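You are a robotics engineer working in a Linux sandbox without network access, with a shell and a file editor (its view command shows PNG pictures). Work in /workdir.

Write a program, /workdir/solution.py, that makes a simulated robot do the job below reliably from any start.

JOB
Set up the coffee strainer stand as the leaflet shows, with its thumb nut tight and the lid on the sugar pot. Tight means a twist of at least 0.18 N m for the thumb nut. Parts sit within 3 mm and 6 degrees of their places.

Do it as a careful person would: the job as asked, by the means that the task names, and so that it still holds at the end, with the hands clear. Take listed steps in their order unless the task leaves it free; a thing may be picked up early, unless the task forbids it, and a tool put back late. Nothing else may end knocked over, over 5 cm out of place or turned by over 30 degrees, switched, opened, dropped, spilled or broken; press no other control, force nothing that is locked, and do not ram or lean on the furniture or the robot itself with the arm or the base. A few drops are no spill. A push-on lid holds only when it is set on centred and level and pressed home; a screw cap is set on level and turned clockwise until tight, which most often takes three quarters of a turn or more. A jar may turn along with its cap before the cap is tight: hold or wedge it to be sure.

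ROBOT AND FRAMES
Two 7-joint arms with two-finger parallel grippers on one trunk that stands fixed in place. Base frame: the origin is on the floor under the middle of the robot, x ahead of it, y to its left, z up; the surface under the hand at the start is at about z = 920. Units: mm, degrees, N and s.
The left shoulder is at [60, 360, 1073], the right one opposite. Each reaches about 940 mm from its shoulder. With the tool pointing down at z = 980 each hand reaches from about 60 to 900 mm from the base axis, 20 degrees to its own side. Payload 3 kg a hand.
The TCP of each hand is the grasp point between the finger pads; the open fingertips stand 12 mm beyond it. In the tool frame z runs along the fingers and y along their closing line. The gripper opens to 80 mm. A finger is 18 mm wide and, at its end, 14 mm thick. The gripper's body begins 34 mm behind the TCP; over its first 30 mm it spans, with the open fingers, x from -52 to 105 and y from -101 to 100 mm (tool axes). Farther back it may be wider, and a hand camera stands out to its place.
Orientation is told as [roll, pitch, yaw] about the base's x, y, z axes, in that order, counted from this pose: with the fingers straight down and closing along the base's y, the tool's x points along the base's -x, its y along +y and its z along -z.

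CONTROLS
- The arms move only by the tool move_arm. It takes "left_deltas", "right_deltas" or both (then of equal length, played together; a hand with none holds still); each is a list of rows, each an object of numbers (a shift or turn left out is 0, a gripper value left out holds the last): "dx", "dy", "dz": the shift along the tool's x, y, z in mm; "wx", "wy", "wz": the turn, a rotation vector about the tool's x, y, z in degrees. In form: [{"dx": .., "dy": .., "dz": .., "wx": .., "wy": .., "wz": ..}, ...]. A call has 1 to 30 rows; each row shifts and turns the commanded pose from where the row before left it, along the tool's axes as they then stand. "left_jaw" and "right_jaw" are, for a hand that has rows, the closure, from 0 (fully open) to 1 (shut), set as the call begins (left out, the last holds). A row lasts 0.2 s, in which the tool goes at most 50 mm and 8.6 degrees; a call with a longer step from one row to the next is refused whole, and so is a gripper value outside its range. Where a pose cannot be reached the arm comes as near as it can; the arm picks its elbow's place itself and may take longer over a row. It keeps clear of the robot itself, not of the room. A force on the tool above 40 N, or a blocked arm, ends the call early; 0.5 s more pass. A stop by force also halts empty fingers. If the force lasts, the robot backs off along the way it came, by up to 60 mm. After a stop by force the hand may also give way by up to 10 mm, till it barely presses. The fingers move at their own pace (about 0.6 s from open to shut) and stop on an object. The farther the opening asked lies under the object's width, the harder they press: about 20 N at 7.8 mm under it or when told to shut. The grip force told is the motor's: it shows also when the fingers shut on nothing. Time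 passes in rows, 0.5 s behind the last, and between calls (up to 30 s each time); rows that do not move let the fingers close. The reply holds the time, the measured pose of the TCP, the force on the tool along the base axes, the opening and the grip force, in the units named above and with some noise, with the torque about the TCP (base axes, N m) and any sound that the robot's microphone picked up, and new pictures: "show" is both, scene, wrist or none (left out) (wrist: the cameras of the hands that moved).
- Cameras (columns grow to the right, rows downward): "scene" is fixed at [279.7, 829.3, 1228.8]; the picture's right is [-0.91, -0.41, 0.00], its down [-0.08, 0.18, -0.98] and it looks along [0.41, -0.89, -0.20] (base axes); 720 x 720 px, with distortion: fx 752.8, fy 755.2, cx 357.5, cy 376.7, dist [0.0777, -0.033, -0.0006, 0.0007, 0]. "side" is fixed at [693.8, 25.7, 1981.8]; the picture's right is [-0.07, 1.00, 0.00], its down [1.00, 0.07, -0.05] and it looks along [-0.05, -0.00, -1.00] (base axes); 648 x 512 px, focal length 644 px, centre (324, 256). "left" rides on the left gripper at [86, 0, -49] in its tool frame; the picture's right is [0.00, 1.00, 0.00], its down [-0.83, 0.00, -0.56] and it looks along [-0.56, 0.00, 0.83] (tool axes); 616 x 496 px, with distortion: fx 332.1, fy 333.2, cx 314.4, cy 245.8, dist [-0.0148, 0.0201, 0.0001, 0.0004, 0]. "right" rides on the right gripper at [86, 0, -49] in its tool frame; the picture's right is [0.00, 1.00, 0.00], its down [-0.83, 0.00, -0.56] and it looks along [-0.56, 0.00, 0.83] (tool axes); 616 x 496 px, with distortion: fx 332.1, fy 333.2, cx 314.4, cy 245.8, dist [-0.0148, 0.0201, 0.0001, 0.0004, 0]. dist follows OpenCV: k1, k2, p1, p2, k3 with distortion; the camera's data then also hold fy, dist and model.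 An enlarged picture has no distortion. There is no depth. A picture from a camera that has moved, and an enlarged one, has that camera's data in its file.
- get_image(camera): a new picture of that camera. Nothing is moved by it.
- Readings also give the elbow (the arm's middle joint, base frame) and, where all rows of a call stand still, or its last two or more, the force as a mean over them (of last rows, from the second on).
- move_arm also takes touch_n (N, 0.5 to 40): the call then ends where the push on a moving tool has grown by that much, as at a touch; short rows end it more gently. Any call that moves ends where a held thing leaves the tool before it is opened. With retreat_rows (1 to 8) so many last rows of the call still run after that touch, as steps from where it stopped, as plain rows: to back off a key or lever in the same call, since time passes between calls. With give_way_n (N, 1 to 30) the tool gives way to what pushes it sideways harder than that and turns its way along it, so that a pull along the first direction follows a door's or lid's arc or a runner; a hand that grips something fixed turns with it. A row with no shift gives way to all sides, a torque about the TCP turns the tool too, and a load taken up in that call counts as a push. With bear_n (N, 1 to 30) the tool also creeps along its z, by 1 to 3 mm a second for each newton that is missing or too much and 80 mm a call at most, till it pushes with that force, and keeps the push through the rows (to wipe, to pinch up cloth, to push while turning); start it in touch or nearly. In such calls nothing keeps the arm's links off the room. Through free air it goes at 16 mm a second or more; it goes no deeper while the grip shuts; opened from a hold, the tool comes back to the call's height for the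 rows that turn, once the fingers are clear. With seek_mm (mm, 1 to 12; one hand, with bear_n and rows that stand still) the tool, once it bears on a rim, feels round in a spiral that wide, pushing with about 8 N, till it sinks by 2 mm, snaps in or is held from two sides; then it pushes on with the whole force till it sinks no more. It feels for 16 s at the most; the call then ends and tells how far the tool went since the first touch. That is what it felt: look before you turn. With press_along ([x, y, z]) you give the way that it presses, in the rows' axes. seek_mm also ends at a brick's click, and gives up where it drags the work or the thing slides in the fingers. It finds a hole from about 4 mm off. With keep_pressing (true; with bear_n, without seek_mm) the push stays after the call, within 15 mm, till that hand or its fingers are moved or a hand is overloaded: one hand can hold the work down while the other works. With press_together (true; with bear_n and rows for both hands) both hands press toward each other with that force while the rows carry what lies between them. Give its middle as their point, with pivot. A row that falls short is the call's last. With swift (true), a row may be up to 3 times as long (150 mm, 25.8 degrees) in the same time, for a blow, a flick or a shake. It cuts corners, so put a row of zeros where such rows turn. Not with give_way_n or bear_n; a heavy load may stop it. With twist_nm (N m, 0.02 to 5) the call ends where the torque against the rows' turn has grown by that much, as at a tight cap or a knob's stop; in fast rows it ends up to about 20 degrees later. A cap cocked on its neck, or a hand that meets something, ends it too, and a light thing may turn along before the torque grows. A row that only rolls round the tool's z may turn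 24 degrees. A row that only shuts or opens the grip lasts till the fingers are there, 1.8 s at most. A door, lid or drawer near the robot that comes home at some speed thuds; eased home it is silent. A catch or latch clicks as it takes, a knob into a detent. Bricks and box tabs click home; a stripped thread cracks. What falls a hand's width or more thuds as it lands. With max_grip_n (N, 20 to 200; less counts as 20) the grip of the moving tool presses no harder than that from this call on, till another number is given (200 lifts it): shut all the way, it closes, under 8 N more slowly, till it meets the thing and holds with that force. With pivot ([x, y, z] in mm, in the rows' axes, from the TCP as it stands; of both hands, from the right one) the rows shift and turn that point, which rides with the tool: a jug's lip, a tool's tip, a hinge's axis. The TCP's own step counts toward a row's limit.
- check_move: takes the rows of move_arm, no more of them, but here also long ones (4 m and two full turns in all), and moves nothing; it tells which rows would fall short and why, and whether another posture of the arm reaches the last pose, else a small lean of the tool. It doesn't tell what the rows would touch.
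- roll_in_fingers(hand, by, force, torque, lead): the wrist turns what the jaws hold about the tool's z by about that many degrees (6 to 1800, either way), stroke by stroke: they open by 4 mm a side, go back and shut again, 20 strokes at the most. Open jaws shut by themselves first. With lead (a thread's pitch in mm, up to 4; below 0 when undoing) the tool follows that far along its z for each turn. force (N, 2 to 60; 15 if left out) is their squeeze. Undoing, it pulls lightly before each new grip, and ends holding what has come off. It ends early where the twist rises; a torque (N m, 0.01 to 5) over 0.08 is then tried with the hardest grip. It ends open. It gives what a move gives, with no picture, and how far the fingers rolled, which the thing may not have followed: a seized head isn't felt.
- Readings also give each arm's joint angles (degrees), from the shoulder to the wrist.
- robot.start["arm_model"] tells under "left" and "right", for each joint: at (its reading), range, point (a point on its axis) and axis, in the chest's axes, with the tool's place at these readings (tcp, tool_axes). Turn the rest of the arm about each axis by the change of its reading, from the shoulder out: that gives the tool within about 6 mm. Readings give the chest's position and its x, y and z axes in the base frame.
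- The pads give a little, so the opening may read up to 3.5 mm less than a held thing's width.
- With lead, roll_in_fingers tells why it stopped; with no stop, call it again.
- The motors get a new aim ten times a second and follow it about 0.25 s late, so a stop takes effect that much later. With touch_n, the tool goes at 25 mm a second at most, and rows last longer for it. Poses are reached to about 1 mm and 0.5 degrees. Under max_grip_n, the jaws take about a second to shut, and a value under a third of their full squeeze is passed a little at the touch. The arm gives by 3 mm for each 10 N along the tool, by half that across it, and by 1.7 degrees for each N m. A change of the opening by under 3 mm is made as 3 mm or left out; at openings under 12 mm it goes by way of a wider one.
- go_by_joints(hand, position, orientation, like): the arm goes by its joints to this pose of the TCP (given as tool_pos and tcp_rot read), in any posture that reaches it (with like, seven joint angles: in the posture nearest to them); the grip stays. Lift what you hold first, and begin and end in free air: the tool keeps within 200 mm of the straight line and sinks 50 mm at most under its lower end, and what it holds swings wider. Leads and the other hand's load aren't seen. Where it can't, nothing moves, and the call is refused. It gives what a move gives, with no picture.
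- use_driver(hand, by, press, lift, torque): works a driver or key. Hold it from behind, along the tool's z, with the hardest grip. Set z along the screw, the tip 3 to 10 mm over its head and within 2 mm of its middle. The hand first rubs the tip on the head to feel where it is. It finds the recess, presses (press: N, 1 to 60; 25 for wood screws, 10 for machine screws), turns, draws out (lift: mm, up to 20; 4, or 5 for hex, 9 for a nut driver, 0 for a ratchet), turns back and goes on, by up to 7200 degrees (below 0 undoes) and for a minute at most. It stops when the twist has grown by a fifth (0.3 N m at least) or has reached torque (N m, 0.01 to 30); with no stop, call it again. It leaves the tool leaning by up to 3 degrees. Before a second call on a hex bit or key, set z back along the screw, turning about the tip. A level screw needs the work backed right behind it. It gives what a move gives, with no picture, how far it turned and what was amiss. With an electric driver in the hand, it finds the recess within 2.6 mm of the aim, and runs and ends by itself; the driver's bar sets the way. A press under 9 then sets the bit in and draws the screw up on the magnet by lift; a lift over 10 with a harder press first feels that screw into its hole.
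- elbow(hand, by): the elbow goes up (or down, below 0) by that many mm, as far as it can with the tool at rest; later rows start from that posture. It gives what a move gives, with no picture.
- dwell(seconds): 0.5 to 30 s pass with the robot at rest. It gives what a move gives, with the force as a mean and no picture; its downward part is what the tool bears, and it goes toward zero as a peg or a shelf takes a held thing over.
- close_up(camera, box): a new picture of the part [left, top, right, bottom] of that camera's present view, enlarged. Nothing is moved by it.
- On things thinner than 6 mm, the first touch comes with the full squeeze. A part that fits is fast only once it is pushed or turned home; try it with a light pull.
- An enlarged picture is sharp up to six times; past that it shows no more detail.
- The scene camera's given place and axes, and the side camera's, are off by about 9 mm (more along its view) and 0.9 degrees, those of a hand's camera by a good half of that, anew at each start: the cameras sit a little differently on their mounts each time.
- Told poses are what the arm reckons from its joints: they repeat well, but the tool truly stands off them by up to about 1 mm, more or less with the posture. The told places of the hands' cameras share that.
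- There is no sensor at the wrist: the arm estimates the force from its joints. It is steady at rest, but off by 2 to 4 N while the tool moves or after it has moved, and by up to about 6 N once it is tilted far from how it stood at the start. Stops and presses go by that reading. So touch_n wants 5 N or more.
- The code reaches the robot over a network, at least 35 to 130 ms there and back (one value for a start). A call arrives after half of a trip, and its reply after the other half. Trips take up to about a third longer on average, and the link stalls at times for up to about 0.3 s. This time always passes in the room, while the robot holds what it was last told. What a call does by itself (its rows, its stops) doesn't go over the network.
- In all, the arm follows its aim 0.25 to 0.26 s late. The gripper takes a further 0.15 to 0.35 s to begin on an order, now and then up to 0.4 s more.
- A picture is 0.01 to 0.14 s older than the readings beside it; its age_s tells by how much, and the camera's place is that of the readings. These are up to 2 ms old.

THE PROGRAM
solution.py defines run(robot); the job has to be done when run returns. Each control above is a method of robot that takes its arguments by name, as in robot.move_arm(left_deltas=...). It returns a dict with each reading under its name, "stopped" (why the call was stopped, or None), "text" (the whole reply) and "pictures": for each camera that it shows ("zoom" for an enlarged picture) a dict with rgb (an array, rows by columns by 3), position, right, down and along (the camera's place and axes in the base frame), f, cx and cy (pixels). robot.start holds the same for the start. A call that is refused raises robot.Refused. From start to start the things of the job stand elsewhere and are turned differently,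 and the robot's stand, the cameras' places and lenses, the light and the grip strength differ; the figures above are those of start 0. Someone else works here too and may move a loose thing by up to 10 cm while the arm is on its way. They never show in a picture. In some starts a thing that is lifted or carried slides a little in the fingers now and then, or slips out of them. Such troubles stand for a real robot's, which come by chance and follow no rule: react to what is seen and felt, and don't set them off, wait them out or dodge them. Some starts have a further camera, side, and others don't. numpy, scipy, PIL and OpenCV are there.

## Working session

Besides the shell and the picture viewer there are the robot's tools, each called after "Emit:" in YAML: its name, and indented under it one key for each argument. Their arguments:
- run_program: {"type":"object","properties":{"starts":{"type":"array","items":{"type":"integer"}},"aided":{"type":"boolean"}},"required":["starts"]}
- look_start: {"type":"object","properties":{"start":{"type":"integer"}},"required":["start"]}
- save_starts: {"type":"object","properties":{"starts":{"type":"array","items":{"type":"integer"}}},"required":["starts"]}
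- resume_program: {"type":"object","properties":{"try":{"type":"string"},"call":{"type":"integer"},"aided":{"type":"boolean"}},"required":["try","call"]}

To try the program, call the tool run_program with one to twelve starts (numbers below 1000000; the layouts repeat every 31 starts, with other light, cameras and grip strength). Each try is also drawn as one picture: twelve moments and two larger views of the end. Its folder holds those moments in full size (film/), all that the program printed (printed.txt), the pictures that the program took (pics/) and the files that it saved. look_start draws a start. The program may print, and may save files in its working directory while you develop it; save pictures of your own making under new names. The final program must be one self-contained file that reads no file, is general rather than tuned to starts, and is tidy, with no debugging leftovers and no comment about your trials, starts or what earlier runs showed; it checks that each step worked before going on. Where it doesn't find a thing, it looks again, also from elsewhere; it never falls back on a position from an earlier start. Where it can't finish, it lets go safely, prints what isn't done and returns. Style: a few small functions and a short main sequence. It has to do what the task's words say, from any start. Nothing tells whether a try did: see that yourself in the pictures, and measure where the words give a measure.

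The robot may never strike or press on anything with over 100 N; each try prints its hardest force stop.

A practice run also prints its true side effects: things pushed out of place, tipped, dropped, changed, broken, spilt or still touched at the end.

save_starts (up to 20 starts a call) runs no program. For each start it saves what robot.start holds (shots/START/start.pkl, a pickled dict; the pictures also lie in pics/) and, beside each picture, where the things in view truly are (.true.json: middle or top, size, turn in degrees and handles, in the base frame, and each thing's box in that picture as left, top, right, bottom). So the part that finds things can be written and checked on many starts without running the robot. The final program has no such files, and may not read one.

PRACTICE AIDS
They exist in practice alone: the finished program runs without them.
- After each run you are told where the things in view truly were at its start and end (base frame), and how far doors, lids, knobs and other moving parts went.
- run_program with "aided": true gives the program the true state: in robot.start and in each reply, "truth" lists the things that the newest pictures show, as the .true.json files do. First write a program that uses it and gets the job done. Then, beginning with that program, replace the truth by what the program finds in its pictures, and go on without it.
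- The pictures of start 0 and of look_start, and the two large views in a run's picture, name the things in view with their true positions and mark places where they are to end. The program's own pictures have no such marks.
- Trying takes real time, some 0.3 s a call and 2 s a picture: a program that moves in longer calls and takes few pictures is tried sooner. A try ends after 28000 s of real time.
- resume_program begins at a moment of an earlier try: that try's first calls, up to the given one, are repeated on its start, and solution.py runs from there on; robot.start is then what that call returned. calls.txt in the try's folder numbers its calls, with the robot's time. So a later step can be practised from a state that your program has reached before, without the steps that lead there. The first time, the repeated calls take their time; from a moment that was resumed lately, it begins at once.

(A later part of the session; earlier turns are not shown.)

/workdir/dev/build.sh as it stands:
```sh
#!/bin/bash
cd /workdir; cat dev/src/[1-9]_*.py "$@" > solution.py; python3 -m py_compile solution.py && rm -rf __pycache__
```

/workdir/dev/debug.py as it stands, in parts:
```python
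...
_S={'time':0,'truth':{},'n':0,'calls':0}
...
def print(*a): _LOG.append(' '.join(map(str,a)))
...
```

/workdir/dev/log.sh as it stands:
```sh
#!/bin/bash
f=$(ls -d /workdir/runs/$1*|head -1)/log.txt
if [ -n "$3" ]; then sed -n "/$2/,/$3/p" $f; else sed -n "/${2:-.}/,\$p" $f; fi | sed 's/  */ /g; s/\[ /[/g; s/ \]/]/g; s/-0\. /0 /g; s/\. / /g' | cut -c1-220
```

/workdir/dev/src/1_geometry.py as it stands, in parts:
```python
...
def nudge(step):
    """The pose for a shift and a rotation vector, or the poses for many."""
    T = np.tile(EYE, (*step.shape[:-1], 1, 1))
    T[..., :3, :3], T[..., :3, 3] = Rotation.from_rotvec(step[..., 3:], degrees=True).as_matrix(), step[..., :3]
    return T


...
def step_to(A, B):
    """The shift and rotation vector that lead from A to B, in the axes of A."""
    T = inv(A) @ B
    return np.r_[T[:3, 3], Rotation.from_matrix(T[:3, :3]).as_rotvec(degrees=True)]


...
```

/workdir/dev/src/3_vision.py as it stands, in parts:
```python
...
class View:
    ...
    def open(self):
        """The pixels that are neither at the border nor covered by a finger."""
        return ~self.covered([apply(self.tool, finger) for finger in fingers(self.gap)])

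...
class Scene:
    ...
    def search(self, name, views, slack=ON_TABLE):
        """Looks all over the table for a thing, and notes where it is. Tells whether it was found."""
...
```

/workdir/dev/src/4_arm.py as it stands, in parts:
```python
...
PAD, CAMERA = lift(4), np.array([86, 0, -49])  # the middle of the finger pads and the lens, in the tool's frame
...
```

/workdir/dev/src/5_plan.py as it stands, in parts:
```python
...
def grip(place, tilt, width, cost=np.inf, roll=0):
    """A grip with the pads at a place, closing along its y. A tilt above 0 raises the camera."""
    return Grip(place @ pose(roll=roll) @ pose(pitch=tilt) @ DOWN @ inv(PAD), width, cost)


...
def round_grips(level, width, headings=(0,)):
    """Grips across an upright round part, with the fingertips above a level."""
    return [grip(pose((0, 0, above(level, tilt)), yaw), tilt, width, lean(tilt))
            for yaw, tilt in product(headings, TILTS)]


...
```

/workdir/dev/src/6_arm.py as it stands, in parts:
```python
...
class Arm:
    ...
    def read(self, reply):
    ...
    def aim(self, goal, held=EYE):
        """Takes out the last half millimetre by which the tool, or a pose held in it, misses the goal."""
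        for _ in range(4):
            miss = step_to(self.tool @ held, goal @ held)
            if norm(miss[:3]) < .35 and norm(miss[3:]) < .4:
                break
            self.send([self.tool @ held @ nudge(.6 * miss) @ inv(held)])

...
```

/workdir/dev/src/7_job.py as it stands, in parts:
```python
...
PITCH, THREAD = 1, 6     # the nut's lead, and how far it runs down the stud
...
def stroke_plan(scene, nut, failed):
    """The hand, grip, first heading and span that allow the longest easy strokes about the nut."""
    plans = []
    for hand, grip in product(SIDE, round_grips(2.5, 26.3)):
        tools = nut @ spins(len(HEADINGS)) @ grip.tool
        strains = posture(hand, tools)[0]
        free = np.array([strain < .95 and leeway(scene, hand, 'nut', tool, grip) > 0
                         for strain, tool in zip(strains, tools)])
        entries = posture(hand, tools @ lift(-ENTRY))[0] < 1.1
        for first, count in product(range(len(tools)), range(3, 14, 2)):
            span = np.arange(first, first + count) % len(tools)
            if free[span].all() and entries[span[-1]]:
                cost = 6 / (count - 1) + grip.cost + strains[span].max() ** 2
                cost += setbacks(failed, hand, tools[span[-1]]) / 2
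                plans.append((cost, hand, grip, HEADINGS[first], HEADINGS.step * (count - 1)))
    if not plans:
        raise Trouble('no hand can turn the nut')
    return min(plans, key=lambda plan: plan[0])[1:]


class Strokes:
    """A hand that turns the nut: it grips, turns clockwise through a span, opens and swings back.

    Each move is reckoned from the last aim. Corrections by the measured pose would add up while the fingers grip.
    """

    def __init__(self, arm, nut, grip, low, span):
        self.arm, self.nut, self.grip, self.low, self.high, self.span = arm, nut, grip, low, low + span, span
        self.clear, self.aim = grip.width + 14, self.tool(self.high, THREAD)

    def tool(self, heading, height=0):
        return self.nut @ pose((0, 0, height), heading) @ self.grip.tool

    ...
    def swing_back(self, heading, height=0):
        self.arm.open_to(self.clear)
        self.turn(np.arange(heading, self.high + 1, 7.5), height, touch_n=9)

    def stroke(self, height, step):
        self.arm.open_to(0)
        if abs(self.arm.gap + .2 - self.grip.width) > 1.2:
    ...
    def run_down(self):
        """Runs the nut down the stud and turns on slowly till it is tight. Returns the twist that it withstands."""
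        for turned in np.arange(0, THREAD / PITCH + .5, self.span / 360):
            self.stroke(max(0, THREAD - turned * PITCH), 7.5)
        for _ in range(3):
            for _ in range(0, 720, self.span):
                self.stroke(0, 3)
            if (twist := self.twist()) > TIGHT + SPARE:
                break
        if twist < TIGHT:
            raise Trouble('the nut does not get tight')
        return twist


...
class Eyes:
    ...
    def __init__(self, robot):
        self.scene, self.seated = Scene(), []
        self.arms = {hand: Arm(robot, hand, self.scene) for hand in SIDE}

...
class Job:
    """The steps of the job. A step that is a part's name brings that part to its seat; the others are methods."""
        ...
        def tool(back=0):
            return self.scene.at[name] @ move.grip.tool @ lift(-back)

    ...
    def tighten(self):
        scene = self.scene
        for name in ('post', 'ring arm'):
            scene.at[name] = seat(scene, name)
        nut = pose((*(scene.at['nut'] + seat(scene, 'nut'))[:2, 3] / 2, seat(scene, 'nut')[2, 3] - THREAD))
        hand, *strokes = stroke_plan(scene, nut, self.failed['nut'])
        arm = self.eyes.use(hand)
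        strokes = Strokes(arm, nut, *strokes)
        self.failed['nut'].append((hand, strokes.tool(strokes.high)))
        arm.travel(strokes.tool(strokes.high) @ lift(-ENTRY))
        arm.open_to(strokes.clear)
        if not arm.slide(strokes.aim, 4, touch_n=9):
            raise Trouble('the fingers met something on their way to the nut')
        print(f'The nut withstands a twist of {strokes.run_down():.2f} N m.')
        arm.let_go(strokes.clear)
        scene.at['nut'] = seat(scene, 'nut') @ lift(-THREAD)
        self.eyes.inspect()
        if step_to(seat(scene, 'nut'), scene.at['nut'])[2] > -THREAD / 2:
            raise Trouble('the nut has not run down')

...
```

Emit:
run_program:
  starts: [100,101,102,103,104,105,106,107,108,109,110,111]
  aided: true

```text
start 100: the program ran to its end; ended at 1857 s after 850 calls; force stops 0; side effects: none; picture: runs/050_start100/film.png
truly, at the start (base frame, mm): soapstone base middle [722.0, 11.0, 934.0], turned -83.0 degrees; square post middle [564.0, 23.0, 931.0], turned 75.0 degrees; enamel mug middle [526.0, 346.0, 949.0], turned -113.0 degrees; sugar pot middle [557.0, -295.0, 943.0], turned 144.0 degrees; sugar pot lid middle [438.0, -101.0, 934.0], turned -65.0 degrees; ring arm middle [641.0, 244.0, 927.0], turned -165.0 degrees; coffee strainer middle [694.0, -217.0, 970.0], turned -54.0 degrees; thumb nut middle [461.0, 37.0, 928.0], turned -118.0 degrees; drip beaker middle [673.0, -189.0, 955.0], turned -94.0 degrees
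truly, at the end (base frame, mm): soapstone base middle [725.0, 10.0, 934.0], turned -85.0 degrees; square post middle [766.0, 54.0, 1019.0], turned -85.0 degrees; enamel mug middle [692.0, 59.0, 972.0], turned 114.0 degrees; sugar pot middle [715.0, -52.0, 966.0], turned 74.0 degrees; sugar pot lid middle [714.0, -52.0, 996.0], turned 45.0 degrees; ring arm middle [718.0, 50.0, 1089.0], turned -86.0 degrees; coffee strainer middle [694.0, -217.0, 970.0], turned -54.0 degrees; thumb nut middle [764.0, 54.0, 1105.0], turned 48.0 degrees

[247] nut is not where | [388] hand was stopped at nut | [417] hand was stopped at nut | [445] hand was stopped at nut | [473] hand was stopped at nut | [501] hand was stopped at nut | [531] hand was stopped at nut | [558] hand was stopped at nut | [586] hand was stopped at nut | [614] hand was stopped at nut | [641] hand was stopped at nut | [669] hand was stopped at nut | [762] hand was stopped at nut | [791] hand was stopped at nut | [819] hand was stopped at nut | [846] hand was stopped at nut | Not done: tighten, strainer, straighten
post [0,-2,0] t1 | mug [-1,-1,0] t0 y-1 | pot [1,0,0] t0 | lid [1,-1,0] t0 | ring [-1,-4,-1] t1 y0 | nut [0,-4,0] t1 | stra [229,-27,-106] t0 y31 cpu 120 s, 190 pictures

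start 101: the program ran to its end; ended at 1825 s after 895 calls; force stops 0; side effects: none; picture: runs/050_start101/film.png
truly, at the start (base frame, mm): soapstone base middle [817.0, 119.0, 934.0], turned -91.0 degrees; square post middle [694.0, 100.0, 931.0], turned 79.0 degrees; enamel mug middle [628.0, 285.0, 949.0], turned -36.0 degrees; sugar pot middle [574.0, 174.0, 943.0], turned -152.0 degrees; sugar pot lid middle [758.0, -227.0, 934.0], turned -136.0 degrees; ring arm middle [851.0, 377.0, 927.0], turned -163.0 degrees; coffee strainer middle [776.0, -89.0, 970.0], turned -77.0 degrees; thumb nut middle [623.0, 50.0, 928.0], turned 122.0 degrees; drip beaker middle [769.0, -55.0, 955.0], turned -117.0 degrees
truly, at the end (base frame, mm): soapstone base middle [817.0, 119.0, 934.0], turned -92.0 degrees; square post middle [864.0, 158.0, 1019.0], turned -2.0 degrees; enamel mug middle [791.0, 170.0, 972.0], turned 108.0 degrees; sugar pot middle [801.0, 59.0, 966.0], turned 147.0 degrees; sugar pot lid middle [801.0, 60.0, 996.0], turned 148.0 degrees; ring arm middle [817.0, 159.0, 1089.0], turned -92.0 degrees; coffee strainer middle [776.0, -89.0, 970.0], turned -77.0 degrees; thumb nut middle [863.0, 158.0, 1105.0], turned 19.0 degrees

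[352] hand was stopped at nut | [428] hand was stopped at nut | [468] hand was stopped at nut | [506] hand was stopped at nut | [540] hand was stopped at nut | [573] hand was stopped at nut | [606] hand was stopped at nut | [635] hand was stopped at nut | [677] hand was stopped at nut | [705] hand was stopped at nut | [734] hand was stopped at nut | [768] hand was stopped at nut | [797] hand was stopped at nut | [825] hand was stopped at nut | [870] hand was stopped at nut | Not done: tighten, strainer, straighten
post [-1,-1,0] t1 | mug [1,0,0] t0 y0 | pot [1,1,0] t0 | lid [0,1,0] t0 | ring [0,-1,-1] t1 y0 | nut [-1,-2,0] t1 | stra [215,-10,-106] t0 y15 cpu 96 s, 186 pictures

start 102: the program ran to its end; ended at 3822 s after 1834 calls; force stops 0; side effects: none; picture: runs/050_start102/film.png
truly, at the start (base frame, mm): soapstone base middle [704.0, 33.0, 934.0], turned -92.0 degrees; square post middle [598.0, 54.0, 931.0], turned 87.0 degrees; enamel mug middle [465.0, 296.0, 949.0], turned 105.0 degrees; sugar pot middle [552.0, -187.0, 943.0], turned 166.0 degrees; sugar pot lid middle [486.0, -17.0, 934.0], turned -75.0 degrees; ring arm middle [613.0, 267.0, 927.0], turned -145.0 degrees; coffee strainer middle [696.0, -200.0, 970.0], turned -77.0 degrees; thumb nut middle [457.0, 118.0, 928.0], turned 22.0 degrees; drip beaker middle [689.0, -166.0, 955.0], turned -117.0 degrees; coffee stand leaflet middle [963.0, -16.0, 1053.0], turned -90.0 degrees
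truly, at the end (base frame, mm): soapstone base middle [716.0, 34.0, 934.0], turned -92.0 degrees; square post middle [764.0, 72.0, 1019.0], turned -92.0 degrees; enamel mug middle [691.0, 87.0, 972.0], turned 106.0 degrees; sugar pot middle [699.0, -25.0, 966.0], turned -121.0 degrees; sugar pot lid middle [699.0, -25.0, 996.0], turned 29.0 degrees; ring arm middle [718.0, 74.0, 1090.0], turned -92.0 degrees; coffee strainer middle [696.0, -200.0, 970.0], turned -77.0 degrees; thumb nut middle [764.0, 72.0, 1105.0], turned 134.0 degrees

[37] post is not where; post v19 e2 t90/90; mug v23 e3 t0/0 | [456] hand was stopped at nut | [486] hand was stopped at nut | [635] hand was stopped at nut | [757] hand was stopped at nut | [829] hand was stopped at nut | [858] hand was stopped at nut | [887] hand was stopped at nut | [922] hand was stopped at nut | [1046] hand was stopped at nut | [1076] hand was stopped at nut | [1105] hand was stopped at nut | [1192] hand was stopped at nut | [1221] hand was stopped at nut | [1619] hand was stopped at nut | [1829] hand was stopped at nut | Not done: tighten, strainer, straighten
post [0,0,0] t0 | mug [0,0,0] t0 y-1 | pot [1,0,0] t0 | lid [0,0,0] t0 | ring [0,0,0] t0 y0 | nut [0,0,0] t0 | stra [240,12,-106] t0 y15 cpu 157 s, 215 pictures

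start 103: the program ran to its end; ended at 4915 s after 2883 calls; force stops 0; side effects: none; picture: runs/050_start103/film.png
truly, at the start (base frame, mm): soapstone base middle [762.0, 73.0, 934.0], turned -93.0 degrees; square post middle [649.0, 124.0, 931.0], turned 89.0 degrees; enamel mug middle [653.0, 351.0, 949.0], turned 127.0 degrees; sugar pot middle [509.0, 12.0, 943.0], turned 1.0 degrees; sugar pot lid middle [526.0, -116.0, 934.0], turned 93.0 degrees; ring arm middle [776.0, 316.0, 927.0], turned 180.0 degrees; coffee strainer middle [797.0, -154.0, 970.0], turned -72.0 degrees; thumb nut middle [552.0, 118.0, 928.0], turned 16.0 degrees; drip beaker middle [787.0, -121.0, 955.0], turned -112.0 degrees
truly, at the end (base frame, mm): soapstone base middle [762.0, 73.0, 934.0], turned -94.0 degrees; square post middle [812.0, 109.0, 1019.0], turned -93.0 degrees; enamel mug middle [739.0, 126.0, 972.0], turned 104.0 degrees; sugar pot middle [744.0, 14.0, 966.0], turned -94.0 degrees; sugar pot lid middle [744.0, 14.0, 996.0], turned 59.0 degrees; ring arm middle [765.0, 112.0, 1090.0], turned -94.0 degrees; coffee strainer middle [738.0, 78.0, 1076.0], turned -94.0 degrees; thumb nut middle [811.0, 109.0, 1105.0], turned 119.0 degrees

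[230] nut slipped ; nut v78 e1 t0/0 | [401] hand was stopped at nut | [614] hand was stopped at nut | [642] hand was stopped at nut | [855] hand was stopped at nut | [908] hand was stopped at nut | [949] hand was stopped at nut | [1162] hand was stopped at nut | [1195] hand was stopped at nut | [1224] hand was stopped at nut | [1693] hand was stopped at nut | [1725] hand was stopped at nut | [2135] hand was stopped at nut | [2348] hand was stopped at nut | twist 0.28
post [1,0,0] t0 | mug [0,1,0] t0 y-2 | pot [0,1,0] t0 | lid [0,1,0] t0 | ring [1,0,0] t0 y0 | nut [1,-1,0] t0 | stra [2,0,0] t0 y0 cpu 125 s, 208 pictures

start 104: the program ran to its end; ended at 3594 s after 1702 calls; force stops 0; side effects: none; picture: runs/050_start104/film.png
truly, at the start (base frame, mm): soapstone base middle [708.0, 14.0, 934.0], turned -85.0 degrees; square post middle [575.0, 59.0, 931.0], turned 95.0 degrees; enamel mug middle [560.0, 208.0, 949.0], turned 10.0 degrees; sugar pot middle [471.0, -161.0, 943.0], turned -156.0 degrees; sugar pot lid middle [620.0, -196.0, 934.0], turned 35.0 degrees; ring arm middle [456.0, 38.0, 927.0], turned -106.0 degrees; coffee strainer middle [758.0, -207.0, 970.0], turned -80.0 degrees; thumb nut middle [733.0, 180.0, 928.0], turned -66.0 degrees; drip beaker middle [752.0, -173.0, 955.0], turned -120.0 degrees; coffee stand leaflet middle [954.0, 78.0, 1053.0], turned -87.0 degrees
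truly, at the end (base frame, mm): soapstone base middle [717.0, 13.0, 934.0], turned -92.0 degrees; square post middle [764.0, 52.0, 1019.0], turned -92.0 degrees; enamel mug middle [691.0, 65.0, 972.0], turned 109.0 degrees; sugar pot middle [701.0, -46.0, 966.0], turned -158.0 degrees; sugar pot lid middle [701.0, -45.0, 996.0], turned 152.0 degrees; ring arm middle [716.0, 54.0, 1089.0], turned -93.0 degrees; coffee strainer middle [758.0, -207.0, 970.0], turned -80.0 degrees; thumb nut middle [762.0, 52.0, 1105.0], turned -32.0 degrees

[350] hand was stopped at nut | [439] hand was stopped at nut | [467] hand was stopped at nut | [575] hand was stopped at nut | [609] hand was stopped at nut | [700] hand was stopped at nut | [729] hand was stopped at nut | [759] hand was stopped at nut | [978] hand was stopped at nut | [1191] hand was stopped at nut | [1315] hand was stopped at nut | [1344] hand was stopped at nut | [1436] hand was stopped at nut | [1465] hand was stopped at nut | [1679] hand was stopped at nut | Not done: tighten, strainer, straighten
post [-1,-1,0] t1 | mug [0,0,0] t0 y1 | pot [0,1,0] t0 | lid [-1,1,0] t0 | ring [-1,-2,-1] t1 y-1 | nut [-1,-3,0] t1 | stra [224,73,-106] t0 y12 cpu 120 s, 185 pictures

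start 105: the program ran to its end; ended at 1755 s after 1051 calls; force stops 0; side effects: none; picture: runs/050_start105/film.png
truly, at the start (base frame, mm): soapstone base middle [780.0, 25.0, 934.0], turned -84.0 degrees; square post middle [656.0, 34.0, 931.0], turned 94.0 degrees; enamel mug middle [706.0, 338.0, 949.0], turned 64.0 degrees; sugar pot middle [568.0, -77.0, 943.0], turned -118.0 degrees; sugar pot lid middle [617.0, -249.0, 934.0], turned -121.0 degrees; ring arm middle [814.0, 281.0, 927.0], turned 173.0 degrees; coffee strainer middle [733.0, -200.0, 970.0], turned -77.0 degrees; thumb nut middle [677.0, 218.0, 928.0], turned 12.0 degrees; drip beaker middle [725.0, -166.0, 955.0], turned -117.0 degrees
truly, at the end (base frame, mm): soapstone base middle [780.0, 25.0, 934.0], turned -84.0 degrees; square post middle [821.0, 69.0, 1019.0], turned 6.0 degrees; enamel mug middle [746.0, 72.0, 972.0], turned 117.0 degrees; sugar pot middle [770.0, -36.0, 966.0], turned 47.0 degrees; sugar pot lid middle [770.0, -36.0, 996.0], turned -110.0 degrees; ring arm middle [774.0, 63.0, 1089.0], turned -83.0 degrees; coffee strainer middle [755.0, 25.0, 1076.0], turned -83.0 degrees; thumb nut middle [820.0, 69.0, 1105.0], turned 75.0 degrees

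[44] post slipped ; post v20 e2 t90/90; mug v24 e1 t0/0 | [238] lid slipped ; lid v79 e1 t137/136; lid v94 e1 t137/136; lid v106 e2 t0/0 | [440] nut is not where | [441] nut slipped ; nut v141 e2 t0/0 | twist 0.24
post [1,-2,0] t1 | mug [1,-1,0] t0 y1 | pot [0,-1,0] t0 | lid [0,-1,0] t0 | ring [2,-2,-1] t1 y1 | nut [0,-3,0] t1 | stra [3,-1,0] t1 y1 cpu 186 s, 187 pictures

start 106: the program ran to its end; ended at 3244 s after 1560 calls; force stops 0; side effects: none; picture: runs/050_start106/film.png
truly, at the start (base frame, mm): soapstone base middle [696.0, 12.0, 934.0], turned -97.0 degrees; square post middle [523.0, -9.0, 931.0], turned 69.0 degrees; enamel mug middle [625.0, 316.0, 949.0], turned -71.0 degrees; sugar pot middle [423.0, -3.0, 943.0], turned 155.0 degrees; sugar pot lid middle [614.0, -230.0, 934.0], turned 163.0 degrees; ring arm middle [770.0, 318.0, 927.0], turned -90.0 degrees; coffee strainer middle [745.0, -214.0, 970.0], turned -37.0 degrees; thumb nut middle [543.0, 250.0, 928.0], turned -73.0 degrees; drip beaker middle [718.0, -193.0, 955.0], turned -77.0 degrees; coffee stand leaflet middle [939.0, 25.0, 1053.0], turned -89.0 degrees
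truly, at the end (base frame, mm): soapstone base middle [699.0, 9.0, 934.0], turned -101.0 degrees; square post middle [752.0, 39.0, 1019.0], turned -102.0 degrees; enamel mug middle [683.0, 65.0, 972.0], turned 98.0 degrees; sugar pot middle [673.0, -46.0, 966.0], turned 69.0 degrees; sugar pot lid middle [673.0, -45.0, 996.0], turned -88.0 degrees; ring arm middle [705.0, 50.0, 1089.0], turned -103.0 degrees; coffee strainer middle [745.0, -214.0, 970.0], turned -37.0 degrees; thumb nut middle [750.0, 39.0, 1105.0], turned -30.0 degrees

[62] post been moved; post v26 e2 t90/90 | [397] hand was stopped at nut | [426] hand was stopped at nut | [533] hand was stopped at nut | [564] hand was stopped at nut | [591] hand was stopped at nut | [619] hand was stopped at nut | [833] hand was stopped at nut | [948] hand was stopped at nut | [978] hand was stopped at nut | [1007] hand was stopped at nut | [1217] hand was stopped at nut | [1284] hand was stopped at nut | [1312] hand was stopped at nut | [1526] hand was stopped at nut | [1555] hand was stopped at nut | Not done: tighten, strainer, straighten
post [0,1,0] t0 | mug [-1,2,0] t0 y-1 | pot [-1,0,0] t0 | lid [-2,0,0] t0 | ring [-1,1,0] t0 y-2 | nut [0,1,0] t0 | stra [216,112,-106] t0 y64 cpu 134 s, 199 pictures

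start 107: the program ran to its end; ended at 3768 s after 1880 calls; force stops 0; side effects: none; picture: runs/050_start107/film.png
truly, at the start (base frame, mm): soapstone base middle [729.0, 96.0, 934.0], turned -99.0 degrees; square post middle [618.0, 74.0, 931.0], turned 90.0 degrees; enamel mug middle [546.0, 19.0, 949.0], turned -116.0 degrees; sugar pot middle [594.0, -208.0, 943.0], turned -154.0 degrees; sugar pot lid middle [647.0, -70.0, 934.0], turned 177.0 degrees; ring arm middle [762.0, 325.0, 927.0], turned -107.0 degrees; coffee strainer middle [768.0, -142.0, 970.0], turned -38.0 degrees; thumb nut middle [620.0, 314.0, 928.0], turned 57.0 degrees; drip beaker middle [741.0, -120.0, 955.0], turned -78.0 degrees
truly, at the end (base frame, mm): soapstone base middle [735.0, 96.0, 934.0], turned -103.0 degrees; square post middle [788.0, 127.0, 1020.0], turned -103.0 degrees; enamel mug middle [720.0, 153.0, 972.0], turned 95.0 degrees; sugar pot middle [706.0, 41.0, 966.0], turned 58.0 degrees; sugar pot lid middle [707.0, 41.0, 996.0], turned 164.0 degrees; ring arm middle [741.0, 141.0, 1089.0], turned -104.0 degrees; coffee strainer middle [768.0, -142.0, 970.0], turned -38.0 degrees; thumb nut middle [786.0, 130.0, 1106.0], turned 110.0 degrees

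[121] mug slipped ; mug v42 e1 t0/0 | [194] pot is not where; pot v67 e2 t0/0 | [439] hand was stopped at nut | [467] hand was stopped at nut | [575] hand was stopped at nut | [611] hand was stopped at nut | [640] hand was stopped at nut | [668] hand was stopped at nut | [880] hand was stopped at nut | [1003] hand was stopped at nut | [1091] hand was stopped at nut | [1121] hand was stopped at nut | [1149] hand was stopped at nut | [1361] hand was stopped at nut | [1477] hand was stopped at nut | [1876] hand was stopped at nut | Not done: tighten, strainer, straighten
post [0,-3,0] t1 | mug [0,1,0] t0 y-2 | pot [0,-1,0] t0 | lid [0,0,0] t0 | ring [0,-4,-1] t1 y-1 | nut [0,-5,0] t1 | stra [230,110,-106] t0 y65 cpu 155 s, 209 pictures

start 108: the program ran to its end; ended at 3196 s after 1755 calls; force stops 0; side effects: none; picture: runs/050_start108/film.png
truly, at the start (base frame, mm): soapstone base middle [754.0, 87.0, 934.0], turned -93.0 degrees; square post middle [592.0, 46.0, 931.0], turned 98.0 degrees; enamel mug middle [517.0, 6.0, 949.0], turned -80.0 degrees; sugar pot middle [704.0, -291.0, 943.0], turned 116.0 degrees; sugar pot lid middle [493.0, -91.0, 934.0], turned -89.0 degrees; ring arm middle [698.0, 426.0, 927.0], turned -9.0 degrees; coffee strainer middle [698.0, -136.0, 970.0], turned -60.0 degrees; thumb nut middle [583.0, 372.0, 928.0], turned 130.0 degrees; drip beaker middle [680.0, -106.0, 955.0], turned -100.0 degrees
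truly, at the end (base frame, mm): soapstone base middle [761.0, 90.0, 934.0], turned -98.0 degrees; square post middle [813.0, 123.0, 1019.0], turned -97.0 degrees; enamel mug middle [741.0, 145.0, 972.0], turned 101.0 degrees; sugar pot middle [739.0, 33.0, 966.0], turned -133.0 degrees; sugar pot lid middle [739.0, 33.0, 996.0], turned 83.0 degrees; ring arm middle [766.0, 130.0, 1090.0], turned -98.0 degrees; coffee strainer middle [738.0, 99.0, 1076.0], turned -98.0 degrees; thumb nut middle [812.0, 123.0, 1105.0], turned 154.0 degrees

[405] hand was stopped at nut | [516] hand was stopped at nut | [545] hand was stopped at nut | [755] hand was stopped at nut | [858] hand was stopped at nut | [888] hand was stopped at nut | [1103] hand was stopped at nut | [1222] hand was stopped at nut | twist 0.31
post [0,0,0] t1 | mug [-1,0,0] t0 y-1 | pot [0,1,0] t0 | lid [0,1,0] t0 | ring [0,-1,0] t1 y0 | nut [0,-1,0] t1 | stra [0,0,0] t1 y0 cpu 88 s, 163 pictures

start 109: the program ran to its end; ended at 1181 s after 593 calls; force stops 0; side effects: none; picture: runs/050_start109/film.png
truly, at the start (base frame, mm): soapstone base middle [684.0, 32.0, 934.0], turned -90.0 degrees; square post middle [563.0, -48.0, 931.0], turned 100.0 degrees; enamel mug middle [495.0, 233.0, 949.0], turned 64.0 degrees; sugar pot middle [411.0, -47.0, 943.0], turned 137.0 degrees; sugar pot lid middle [491.0, -75.0, 934.0], turned -176.0 degrees; ring arm middle [659.0, 265.0, 927.0], turned 164.0 degrees; coffee strainer middle [679.0, -237.0, 970.0], turned -83.0 degrees; thumb nut middle [793.0, 105.0, 928.0], turned 75.0 degrees; drip beaker middle [675.0, -203.0, 955.0], turned -123.0 degrees; coffee stand leaflet middle [945.0, 124.0, 1053.0], turned -93.0 degrees
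truly, at the end (base frame, mm): soapstone base middle [684.0, 32.0, 934.0], turned -90.0 degrees; square post middle [730.0, 72.0, 1019.0], turned 91.0 degrees; enamel mug middle [656.0, 83.0, 972.0], turned 111.0 degrees; sugar pot middle [669.0, -27.0, 966.0], turned 62.0 degrees; sugar pot lid middle [669.0, -28.0, 996.0], turned -177.0 degrees; ring arm middle [683.0, 72.0, 1090.0], turned -90.0 degrees; coffee strainer middle [659.0, 36.0, 1076.0], turned -90.0 degrees; thumb nut middle [730.0, 72.0, 1105.0], turned 156.0 degrees

[259] nut slipped ; nut v84 e1 t180/180; nut v99 e0 t0/0 | twist 0.47
post [0,-1,0] t0 | mug [0,0,0] t0 y1 | pot [-1,0,0] t0 | lid [0,0,0] t0 | ring [0,-1,0] t0 y0 | nut [0,-1,0] t0 | stra [1,-1,0] t0 y0 cpu 128 s, 135 pictures

start 110: the program ran to its end; ended at 4277 s after 2138 calls; force stops 0; side effects: none; picture: runs/050_start110/film.png
truly, at the start (base frame, mm): soapstone base middle [749.0, 86.0, 934.0], turned -85.0 degrees; square post middle [599.0, 112.0, 931.0], turned 91.0 degrees; enamel mug middle [644.0, 284.0, 949.0], turned -27.0 degrees; sugar pot middle [508.0, -90.0, 943.0], turned 86.0 degrees; sugar pot lid middle [782.0, -290.0, 934.0], turned 41.0 degrees; ring arm middle [799.0, 299.0, 927.0], turned 161.0 degrees; coffee strainer middle [684.0, -125.0, 970.0], turned -40.0 degrees; thumb nut middle [551.0, -4.0, 928.0], turned 71.0 degrees; drip beaker middle [657.0, -103.0, 955.0], turned -80.0 degrees
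truly, at the end (base frame, mm): soapstone base middle [761.0, 96.0, 934.0], turned -82.0 degrees; square post middle [800.0, 142.0, 1019.0], turned -82.0 degrees; enamel mug middle [726.0, 142.0, 972.0], turned 118.0 degrees; sugar pot middle [754.0, 35.0, 966.0], turned -86.0 degrees; sugar pot lid middle [754.0, 35.0, 996.0], turned 112.0 degrees; ring arm middle [753.0, 135.0, 1089.0], turned -83.0 degrees; coffee strainer middle [684.0, -125.0, 970.0], turned -40.0 degrees; thumb nut middle [799.0, 141.0, 1105.0], turned -5.0 degrees

[190] ring arm slipped ; ring v65 e1 t0/0 | [454] hand was stopped at nut | [547] hand was stopped at nut | [662] hand was stopped at nut | [695] hand was stopped at nut | [727] hand was stopped at nut | [855] hand was stopped at nut | [1069] hand was stopped at nut | [1220] hand was stopped at nut | [1248] hand was stopped at nut | [1279] hand was stopped at nut | [1402] hand was stopped at nut | [1429] hand was stopped at nut | [1541] hand was stopped at nut | [1936] hand was stopped at nut | [2134] hand was stopped at nut | Not done: tighten, strainer, straighten
post [0,0,0] t0 | mug [0,0,0] t0 y1 | pot [-1,0,0] t0 | lid [0,1,0] t0 | ring [0,1,0] t0 y-1 | nut [0,0,0] t0 | stra [214,-83,-106] t0 y42 cpu 125 s, 192 pictures

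start 111: the program ran to its end; ended at 3568 s after 1804 calls; force stops 0; side effects: none; picture: runs/050_start111/film.png
truly, at the start (base frame, mm): soapstone base middle [726.0, 10.0, 934.0], turned -88.0 degrees; square post middle [586.0, -10.0, 931.0], turned 110.0 degrees; enamel mug middle [552.0, 188.0, 949.0], turned -134.0 degrees; sugar pot middle [441.0, 22.0, 943.0], turned 10.0 degrees; sugar pot lid middle [438.0, -158.0, 934.0], turned 34.0 degrees; ring arm middle [685.0, 256.0, 927.0], turned 173.0 degrees; coffee strainer middle [727.0, -207.0, 970.0], turned -52.0 degrees; thumb nut middle [457.0, 111.0, 928.0], turned -54.0 degrees; drip beaker middle [706.0, -180.0, 955.0], turned -92.0 degrees
truly, at the end (base frame, mm): soapstone base middle [732.0, 9.0, 934.0], turned -93.0 degrees; square post middle [779.0, 47.0, 1019.0], turned 87.0 degrees; enamel mug middle [707.0, 62.0, 972.0], turned 107.0 degrees; sugar pot middle [715.0, -49.0, 966.0], turned -67.0 degrees; sugar pot lid middle [715.0, -49.0, 996.0], turned 167.0 degrees; ring arm middle [730.0, 51.0, 1089.0], turned -94.0 degrees; coffee strainer middle [727.0, -207.0, 970.0], turned -52.0 degrees; thumb nut middle [776.0, 47.0, 1105.0], turned 164.0 degrees

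[388] hand was stopped at nut | [491] hand was stopped at nut | [705] hand was stopped at nut | [735] hand was stopped at nut | [763] hand was stopped at nut | [794] hand was stopped at nut | [1009] hand was stopped at nut | [1120] hand was stopped at nut | [1149] hand was stopped at nut | [1177] hand was stopped at nut | [1397] hand was stopped at nut | [1606] hand was stopped at nut | [1639] hand was stopped at nut | [1751] hand was stopped at nut | [1781] hand was stopped at nut | Not done: tighten, strainer, straighten
post [0,-2,0] t1 | mug [-1,0,0] t0 y0 | pot [-1,1,0] t0 | lid [-1,1,0] t0 | ring [-2,-4,-1] t2 y-1 | nut [0,-5,0] t1 | stra [221,30,-106] t0 y41 cpu 110 s, 187 pictures
```

```bash
cd /workdir; for s in 100 102 110; do echo == $s; dev/log.sh 050_start$s 'do tighten' | grep -E 'strokes|STOP|!!' | head -7 | cut -c1-250; done; for s in 105 109; do dev/log.sh 050_start$s | grep strokes; done
```

```text
== 100
 strokes left [-360 -15 0.] (270, 120)
 call 388 STOP ['stopped in row 30 (left hand): the held thing left the tool'] [758.5, 64.6, 1120.3] [-2.5, 1.5, -0.7] 0.0
 !! [741 s, call 388] the hand was stopped at the nut
 strokes left [0 35 0.] (165, 60)
 call 417 STOP ['stopped in row 7 (left hand): the held thing left the tool'] [759.1, 53.6, 1128.9] [-1.0, -1.3, 0.4] 0.0
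 !! [812 s, call 417] the hand was stopped at the nut
 strokes left [0 15 0.] (150, 60)
== 102
 strokes left [-360 -15 0.] (270, 120)
 call 456 STOP ['stopped in row 16 (left hand): the held thing left the tool'] [750.4, 82.1, 1117.4] [-0.6, 4.3, -3.2] 0.0
 !! [891 s, call 456] the hand was stopped at the nut
 strokes left [0 25 0.] (165, 60)
 call 486 STOP ['stopped in row 7 (left hand): the held thing left the tool'] [752.8, 66.8, 1128.2] [1.5, -0.5, -0.3] 0.0
 !! [972 s, call 486] the hand was stopped at the nut
 strokes left [-360 -15 0.] (270, 90)
== 110
 strokes left [0 25 0.] (165, 60)
 call 454 STOP ['stopped in row 20 (left hand): the held thing left the tool'] [779.2, 128.4, 1115.6] [-7.5, 1.8, -0.1] 0.0
 !! [798 s, call 454] the hand was stopped at the nut
 strokes left [-360 -15 0.] (285, 120)
 call 547 STOP ['stopped in row 16 (left hand): the held thing left the tool'] [790.6, 140.0, 1119.6] [-1.9, 1.7, -0.7] 0.0
 !! [1031 s, call 547] the hand was stopped at the nut
 strokes left [-360 -15 0.] (285, 90)
 strokes left [0 25 0.] (165, 30)
 strokes left [0 0 0.] (165, 180)
```

```bash
cd /workdir; grep -m1 'do tighten' runs/050_start10[02]/log.txt runs/050_start110/log.txt; C=$(grep -m1 'do tighten' runs/050_start100/log.txt | sed 's/.*call \([0-9]*\).*/\1/'); cat > dev/x_tight.py <<E
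_RESUME=('050_start100',$C,lambda job:None)
_turn=Strokes.turn
def _t3(s,headings,height=0,**k):
    try: _turn(s,headings,height,**k)
    finally:
        r=_S['last']; h=s.arm.hand; t={_NAME.get(x['name']):x for x in r.get('truth',[])}; e=s.tool(headings[-1],height)
        print('  c',_S['calls'],len(headings),'miss',(s.arm.tool@PAD-e@PAD)[:3,3],step_to(e,s.arm.tool)[3:],'F',r[h+'_wrist_force'],r[h+'_wrist_torque'][2],r[h+'_finger_gap'],*[(np.array(t[n]['centre'])-s.nut[:3,3],t[n]['yaw']) for n in ('nut',) if n in t])
Strokes.turn=_t3
_tg=Job.tighten
def _tg2(s):
    try: _tg(s)
    finally: raise SystemExit
Job.tighten=_tg2
_run2=run
def run(robot):
    try: _run2(robot)
    except SystemExit: pass
E
dev/build.sh dev/debug.py dev/x_tight.py
```

```text
runs/050_start100/log.txt:[523 s, call 303] do tighten
runs/050_start102/log.txt:[681 s, call 375] do tighten
runs/050_start110/log.txt:[500 s, call 292] do tighten
```

Emit:
resume_program:
  try: "050_start100"
  call: 303
  aided: true

```text
start 100: the program ran to its end; ended at 726 s after 81 calls; force stops 0; side effects: mq nut is still touched; picture: runs/051_start100/film.png
truly, at the start (base frame, mm): soapstone base middle [722.0, 11.0, 934.0], turned -83.0 degrees; square post middle [564.0, 23.0, 931.0], turned 75.0 degrees; enamel mug middle [526.0, 346.0, 949.0], turned -113.0 degrees; sugar pot middle [557.0, -295.0, 943.0], turned 144.0 degrees; sugar pot lid middle [438.0, -101.0, 934.0], turned -65.0 degrees; ring arm middle [641.0, 244.0, 927.0], turned -165.0 degrees; coffee strainer middle [694.0, -217.0, 970.0], turned -54.0 degrees; thumb nut middle [461.0, 37.0, 928.0], turned -118.0 degrees; drip beaker middle [673.0, -189.0, 955.0], turned -94.0 degrees
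truly, at the end (base frame, mm): soapstone base middle [725.0, 10.0, 934.0], turned -85.0 degrees; square post middle [770.0, 49.0, 1020.0], turned -85.0 degrees; enamel mug middle [693.0, 59.0, 972.0], turned 114.0 degrees; sugar pot middle [715.0, -52.0, 966.0], turned 74.0 degrees; sugar pot lid middle [715.0, -52.0, 996.0], turned 45.0 degrees; ring arm middle [726.0, 41.0, 1092.0], turned -86.0 degrees; coffee strainer middle [694.0, -217.0, 970.0], turned -54.0 degrees; thumb nut middle [773.0, 43.0, 1106.0], turned 62.0 degrees; coffee stand leaflet middle [944.0, 60.0, 1053.0], turned -84.0 degrees; drip beaker middle [673.0, -189.0, 955.0], turned -94.0 degrees

[384] hand was stopped at nut
 cpu 2 s, 0 pictures
```

```bash
cd /workdir; dev/log.sh 051_start100 | awk 'NR<8 || NR>32' | cut -c1-150 | head -30
```

```text
[0 s, call 303] do tighten
 strokes left [-360 -15 0.] (270, 120)
 c 308 16 miss [-0.4 -0.5 -0.1] [-0.2 -0.3 0.3] F [-0.5, -2.2, -0.1] 0.17 26.2 (array([-0.8, 0 , 12.]), -30.0)
 c 310 17 miss [0.3 0.2 0.5] [-0.1 0.1 0.] F [0.3, -1.6, 0.9] -0.06 40.2 (array([-0.8, 0 , 12.]), -29.0)
 c 312 16 miss [-0.8 -0.3 0.2] [0 -0.3 0.3] F [-1.1, -0.3, -0.1] 0.24 26.0 (array([-0.8, -1 , 11.]), -149.0)
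 c 314 17 miss [-0.6 0.2 0.8] [0 0.1 0.] F [-1.0, -1.4, -1.0] -0.03 40.0 (array([-1.8, 0 , 11.]), -148.0)
 c 316 16 miss [-0.9 -0.5 0.7] [0 -0.1 0.2] F [0.0, -0.9, -0.6] 0.1 26.0 (array([-0.8, -1 , 11.]), 92.0)
 c 368 16 miss [-2.6 0.7 0.2] [-0.3 0.1 0.2] F [0.8, -1.5, -1.5] -0.11 25.5 (array([-2.8, -1 , 7.]), -15.0)
 c 370 17 miss [-2.2 0.7 -0.2] [0.3 0.1 0.1] F [-0.9, -1.7, 0.4] -0.1 40.5 (array([-1.8, 0 , 7.]), -15.0)
 c 372 16 miss [-2.8 0.9 0.2] [-0.2 0 0.4] F [-0.3, -0.3, -1.3] 0.15 25.5 (array([-2.8, 0 , 7.]), -135.0)
 c 374 17 miss [-2.3 1.3 1.] [0 0.1 0.1] F [-0.8, -1.2, 0.3] -0.04 40.5 (array([-1.8, 0 , 7.]), -135.0)
 c 376 16 miss [-3.1 0.4 0.2] [-0.2 -0.1 0.2] F [-0.8, 0.6, -1.1] 0.15 25.5 (array([-2.8, -1 , 6.]), 105.0)
 c 378 17 miss [-2.7 1.4 1.3] [0.4 0 -0.1] F [-0.9, -0.2, -0.5] -0.27 40.5 (array([2.2, 0 , 6.]), 106.0)
 c 380 16 miss [-2.9 0.7 1.3] [-0.3 0.2 0.1] F [-0.6, -0.8, 1.3] 0.31 26.0 (array([-2.8, -3 , 6.]), 63.0)
 c 382 17 miss [-2.6 1.6 0.1] [0.2 0.1 -0.2] F [-0.9, -1.1, -0.9] 0.04 40.0 (array([-1.8, 0 , 6.]), 64.0)
 call 384 STOP ['stopped in row 14 (left hand): the held thing left the tool'] [760.1, 65.8, 1119.6] [-1.1, 2.5, -1.4] 0.0
 !! [725 s, call 384] the hand was stopped at the nut
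 c 384 16 miss [-1.4 8.9 1.5] [-4.5 0 -15.8] F [-1.1, 2.5, -1.4] 0.34 0.0 (array([11.2, -13 , 7.]), 62.0)
```

```bash
cd /workdir; cat > /tmp/e.py <<'E'
import glob
def sub(n,old,new):
    p=glob.glob('/workdir/dev/src/%d_*.py'%n)[0]; s=open(p).read(); assert s.count(old)==1,(p,old,s.count(old)); open(p,'w').write(s.replace(old,new))
sub(7,"round_grips(2.5, 26.3)","round_grips(1.3, 26.3)")
sub(7,"Each move is reckoned from the last aim. Corrections by the measured pose would add up while the fingers grip.","Each move is reckoned from the last aim. That is corrected only after a free swing, as a grip holds the hand back.")
sub(7,'''    def __init__(self, arm, nut, grip, low, span):
        self.arm, self.nut, self.grip, self.low, self.high, self.span = arm, nut, grip, low, low + span, span
        self.clear, self.aim = grip.width + 14, self.tool(self.high, THREAD)
''','''    def __init__(self, arm, nut, rise, grip, low, span):
        """`nut` is the nut's pose once it is down, and `rise` how far above that it stands."""
        self.arm, self.nut, self.rise, self.grip = arm, nut, rise, grip
        self.low, self.high, self.span = low, low + span, span
        self.clear, self.aim = grip.width + 14, self.tool(self.high, rise)
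''')
sub(7,'''height, touch_n=9)

    def stroke(''','''height, touch_n=9)
        self.aim = self.aim @ nudge(.6 * step_to(self.aim, self.arm.tool))

    def stroke(''')
sub(7,'''np.arange(0, THREAD / PITCH + .5, self.span / 360):
            self.stroke(max(0, THREAD - turned * PITCH), 7.5)''','''np.arange(0, self.rise / PITCH + .5, self.span / 360):
            self.stroke(max(0, self.rise - turned * PITCH), 7.5)''')
sub(7,'''        strokes = Strokes(arm, nut, *strokes)
''','''        strokes = Strokes(arm, nut, np.clip(scene.at['nut'][2, 3] - nut[2, 3] + 1, 0, THREAD), *strokes)
''')
E
python3 /tmp/e.py; dev/build.sh dev/debug.py dev/x_tight.py; sed -n '/^    def tighten/,/^    def straighten/p' dev/src/7_job.py
```

```text
    def tighten(self):
        scene = self.scene
        for name in ('post', 'ring arm'):
            scene.at[name] = seat(scene, name)
        nut = pose((*(scene.at['nut'] + seat(scene, 'nut'))[:2, 3] / 2, seat(scene, 'nut')[2, 3] - THREAD))
        hand, *strokes = stroke_plan(scene, nut, self.failed['nut'])
        arm = self.eyes.use(hand)
        strokes = Strokes(arm, nut, np.clip(scene.at['nut'][2, 3] - nut[2, 3] + 1, 0, THREAD), *strokes)
        self.failed['nut'].append((hand, strokes.tool(strokes.high)))
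        arm.travel(strokes.tool(strokes.high) @ lift(-ENTRY))
        arm.open_to(strokes.clear)
        if not arm.slide(strokes.aim, 4, touch_n=9):
            raise Trouble('the fingers met something on their way to the nut')
        print(f'The nut withstands a twist of {strokes.run_down():.2f} N m.')
        arm.let_go(strokes.clear)
        scene.at['nut'] = seat(scene, 'nut') @ lift(-THREAD)
        self.eyes.inspect()
        if step_to(seat(scene, 'nut'), scene.at['nut'])[2] > -THREAD / 2:
            raise Trouble('the nut has not run down')

    def straighten(self):
```

Emit:
resume_program:
  try: "050_start100"
  call: 303
  aided: true

```text
start 100: the program ran to its end; ended at 919 s after 188 calls; force stops 0; side effects: none; picture: runs/052_start100/film.png
truly, at the start (base frame, mm): soapstone base middle [722.0, 11.0, 934.0], turned -83.0 degrees; square post middle [564.0, 23.0, 931.0], turned 75.0 degrees; enamel mug middle [526.0, 346.0, 949.0], turned -113.0 degrees; sugar pot middle [557.0, -295.0, 943.0], turned 144.0 degrees; sugar pot lid middle [438.0, -101.0, 934.0], turned -65.0 degrees; ring arm middle [641.0, 244.0, 927.0], turned -165.0 degrees; coffee strainer middle [694.0, -217.0, 970.0], turned -54.0 degrees; thumb nut middle [461.0, 37.0, 928.0], turned -118.0 degrees; drip beaker middle [673.0, -189.0, 955.0], turned -94.0 degrees
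truly, at the end (base frame, mm): soapstone base middle [722.0, 11.0, 934.0], turned -83.0 degrees; square post middle [764.0, 56.0, 1019.0], turned -85.0 degrees; enamel mug middle [688.0, 59.0, 972.0], turned 116.0 degrees; sugar pot middle [714.0, -51.0, 966.0], turned 75.0 degrees; sugar pot lid middle [713.0, -51.0, 996.0], turned 47.0 degrees; ring arm middle [717.0, 53.0, 1090.0], turned -86.0 degrees; coffee strainer middle [694.0, -217.0, 970.0], turned -54.0 degrees; thumb nut middle [764.0, 56.0, 1105.0], turned 47.0 degrees; drip beaker middle [673.0, -189.0, 955.0], turned -94.0 degrees; coffee stand leaflet middle [944.0, 60.0, 1053.0], turned -84.0 degrees

twist 0.33
post [0,0,0] t0 | mug [-1,0,0] t0 y-1 | pot [1,0,0] t0 | lid [0,-1,0] t0 | ring [-2,0,0] t0 y-3 | nut [0,0,0] t0 | stra [228,-32,-106] t0 y29 cpu 5 s, 3 pictures
```

```bash
cd /workdir; cat > dev/miss.sh <<'E'
#!/bin/bash
/workdir/dev/log.sh $1 | grep -E 'strokes|STOP|!!|twist ' | cut -c1-160
/workdir/dev/log.sh $1 | grep '^ c ' | python3 -c "
import sys,re,numpy as np
A=np.array([[float(x) for x in re.search(r'miss \[(.*?)\]',l)[1].split()] for l in sys.stdin]); print(len(A),'mean',A.mean(0).round(1),'min',A.min(0),'max',A.max(0))"
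E
chmod +x dev/miss.sh; dev/miss.sh 052
```

```text
 strokes left [-360 -15 0.] (270, 120)
 twist 0.331 47.0
The nut withstands a twist of 0.33 N m.
114 mean [ 0.5  1.2 -0. ] min [-0.9 -1.1 -1. ] max [2.  3.4 1. ]
```

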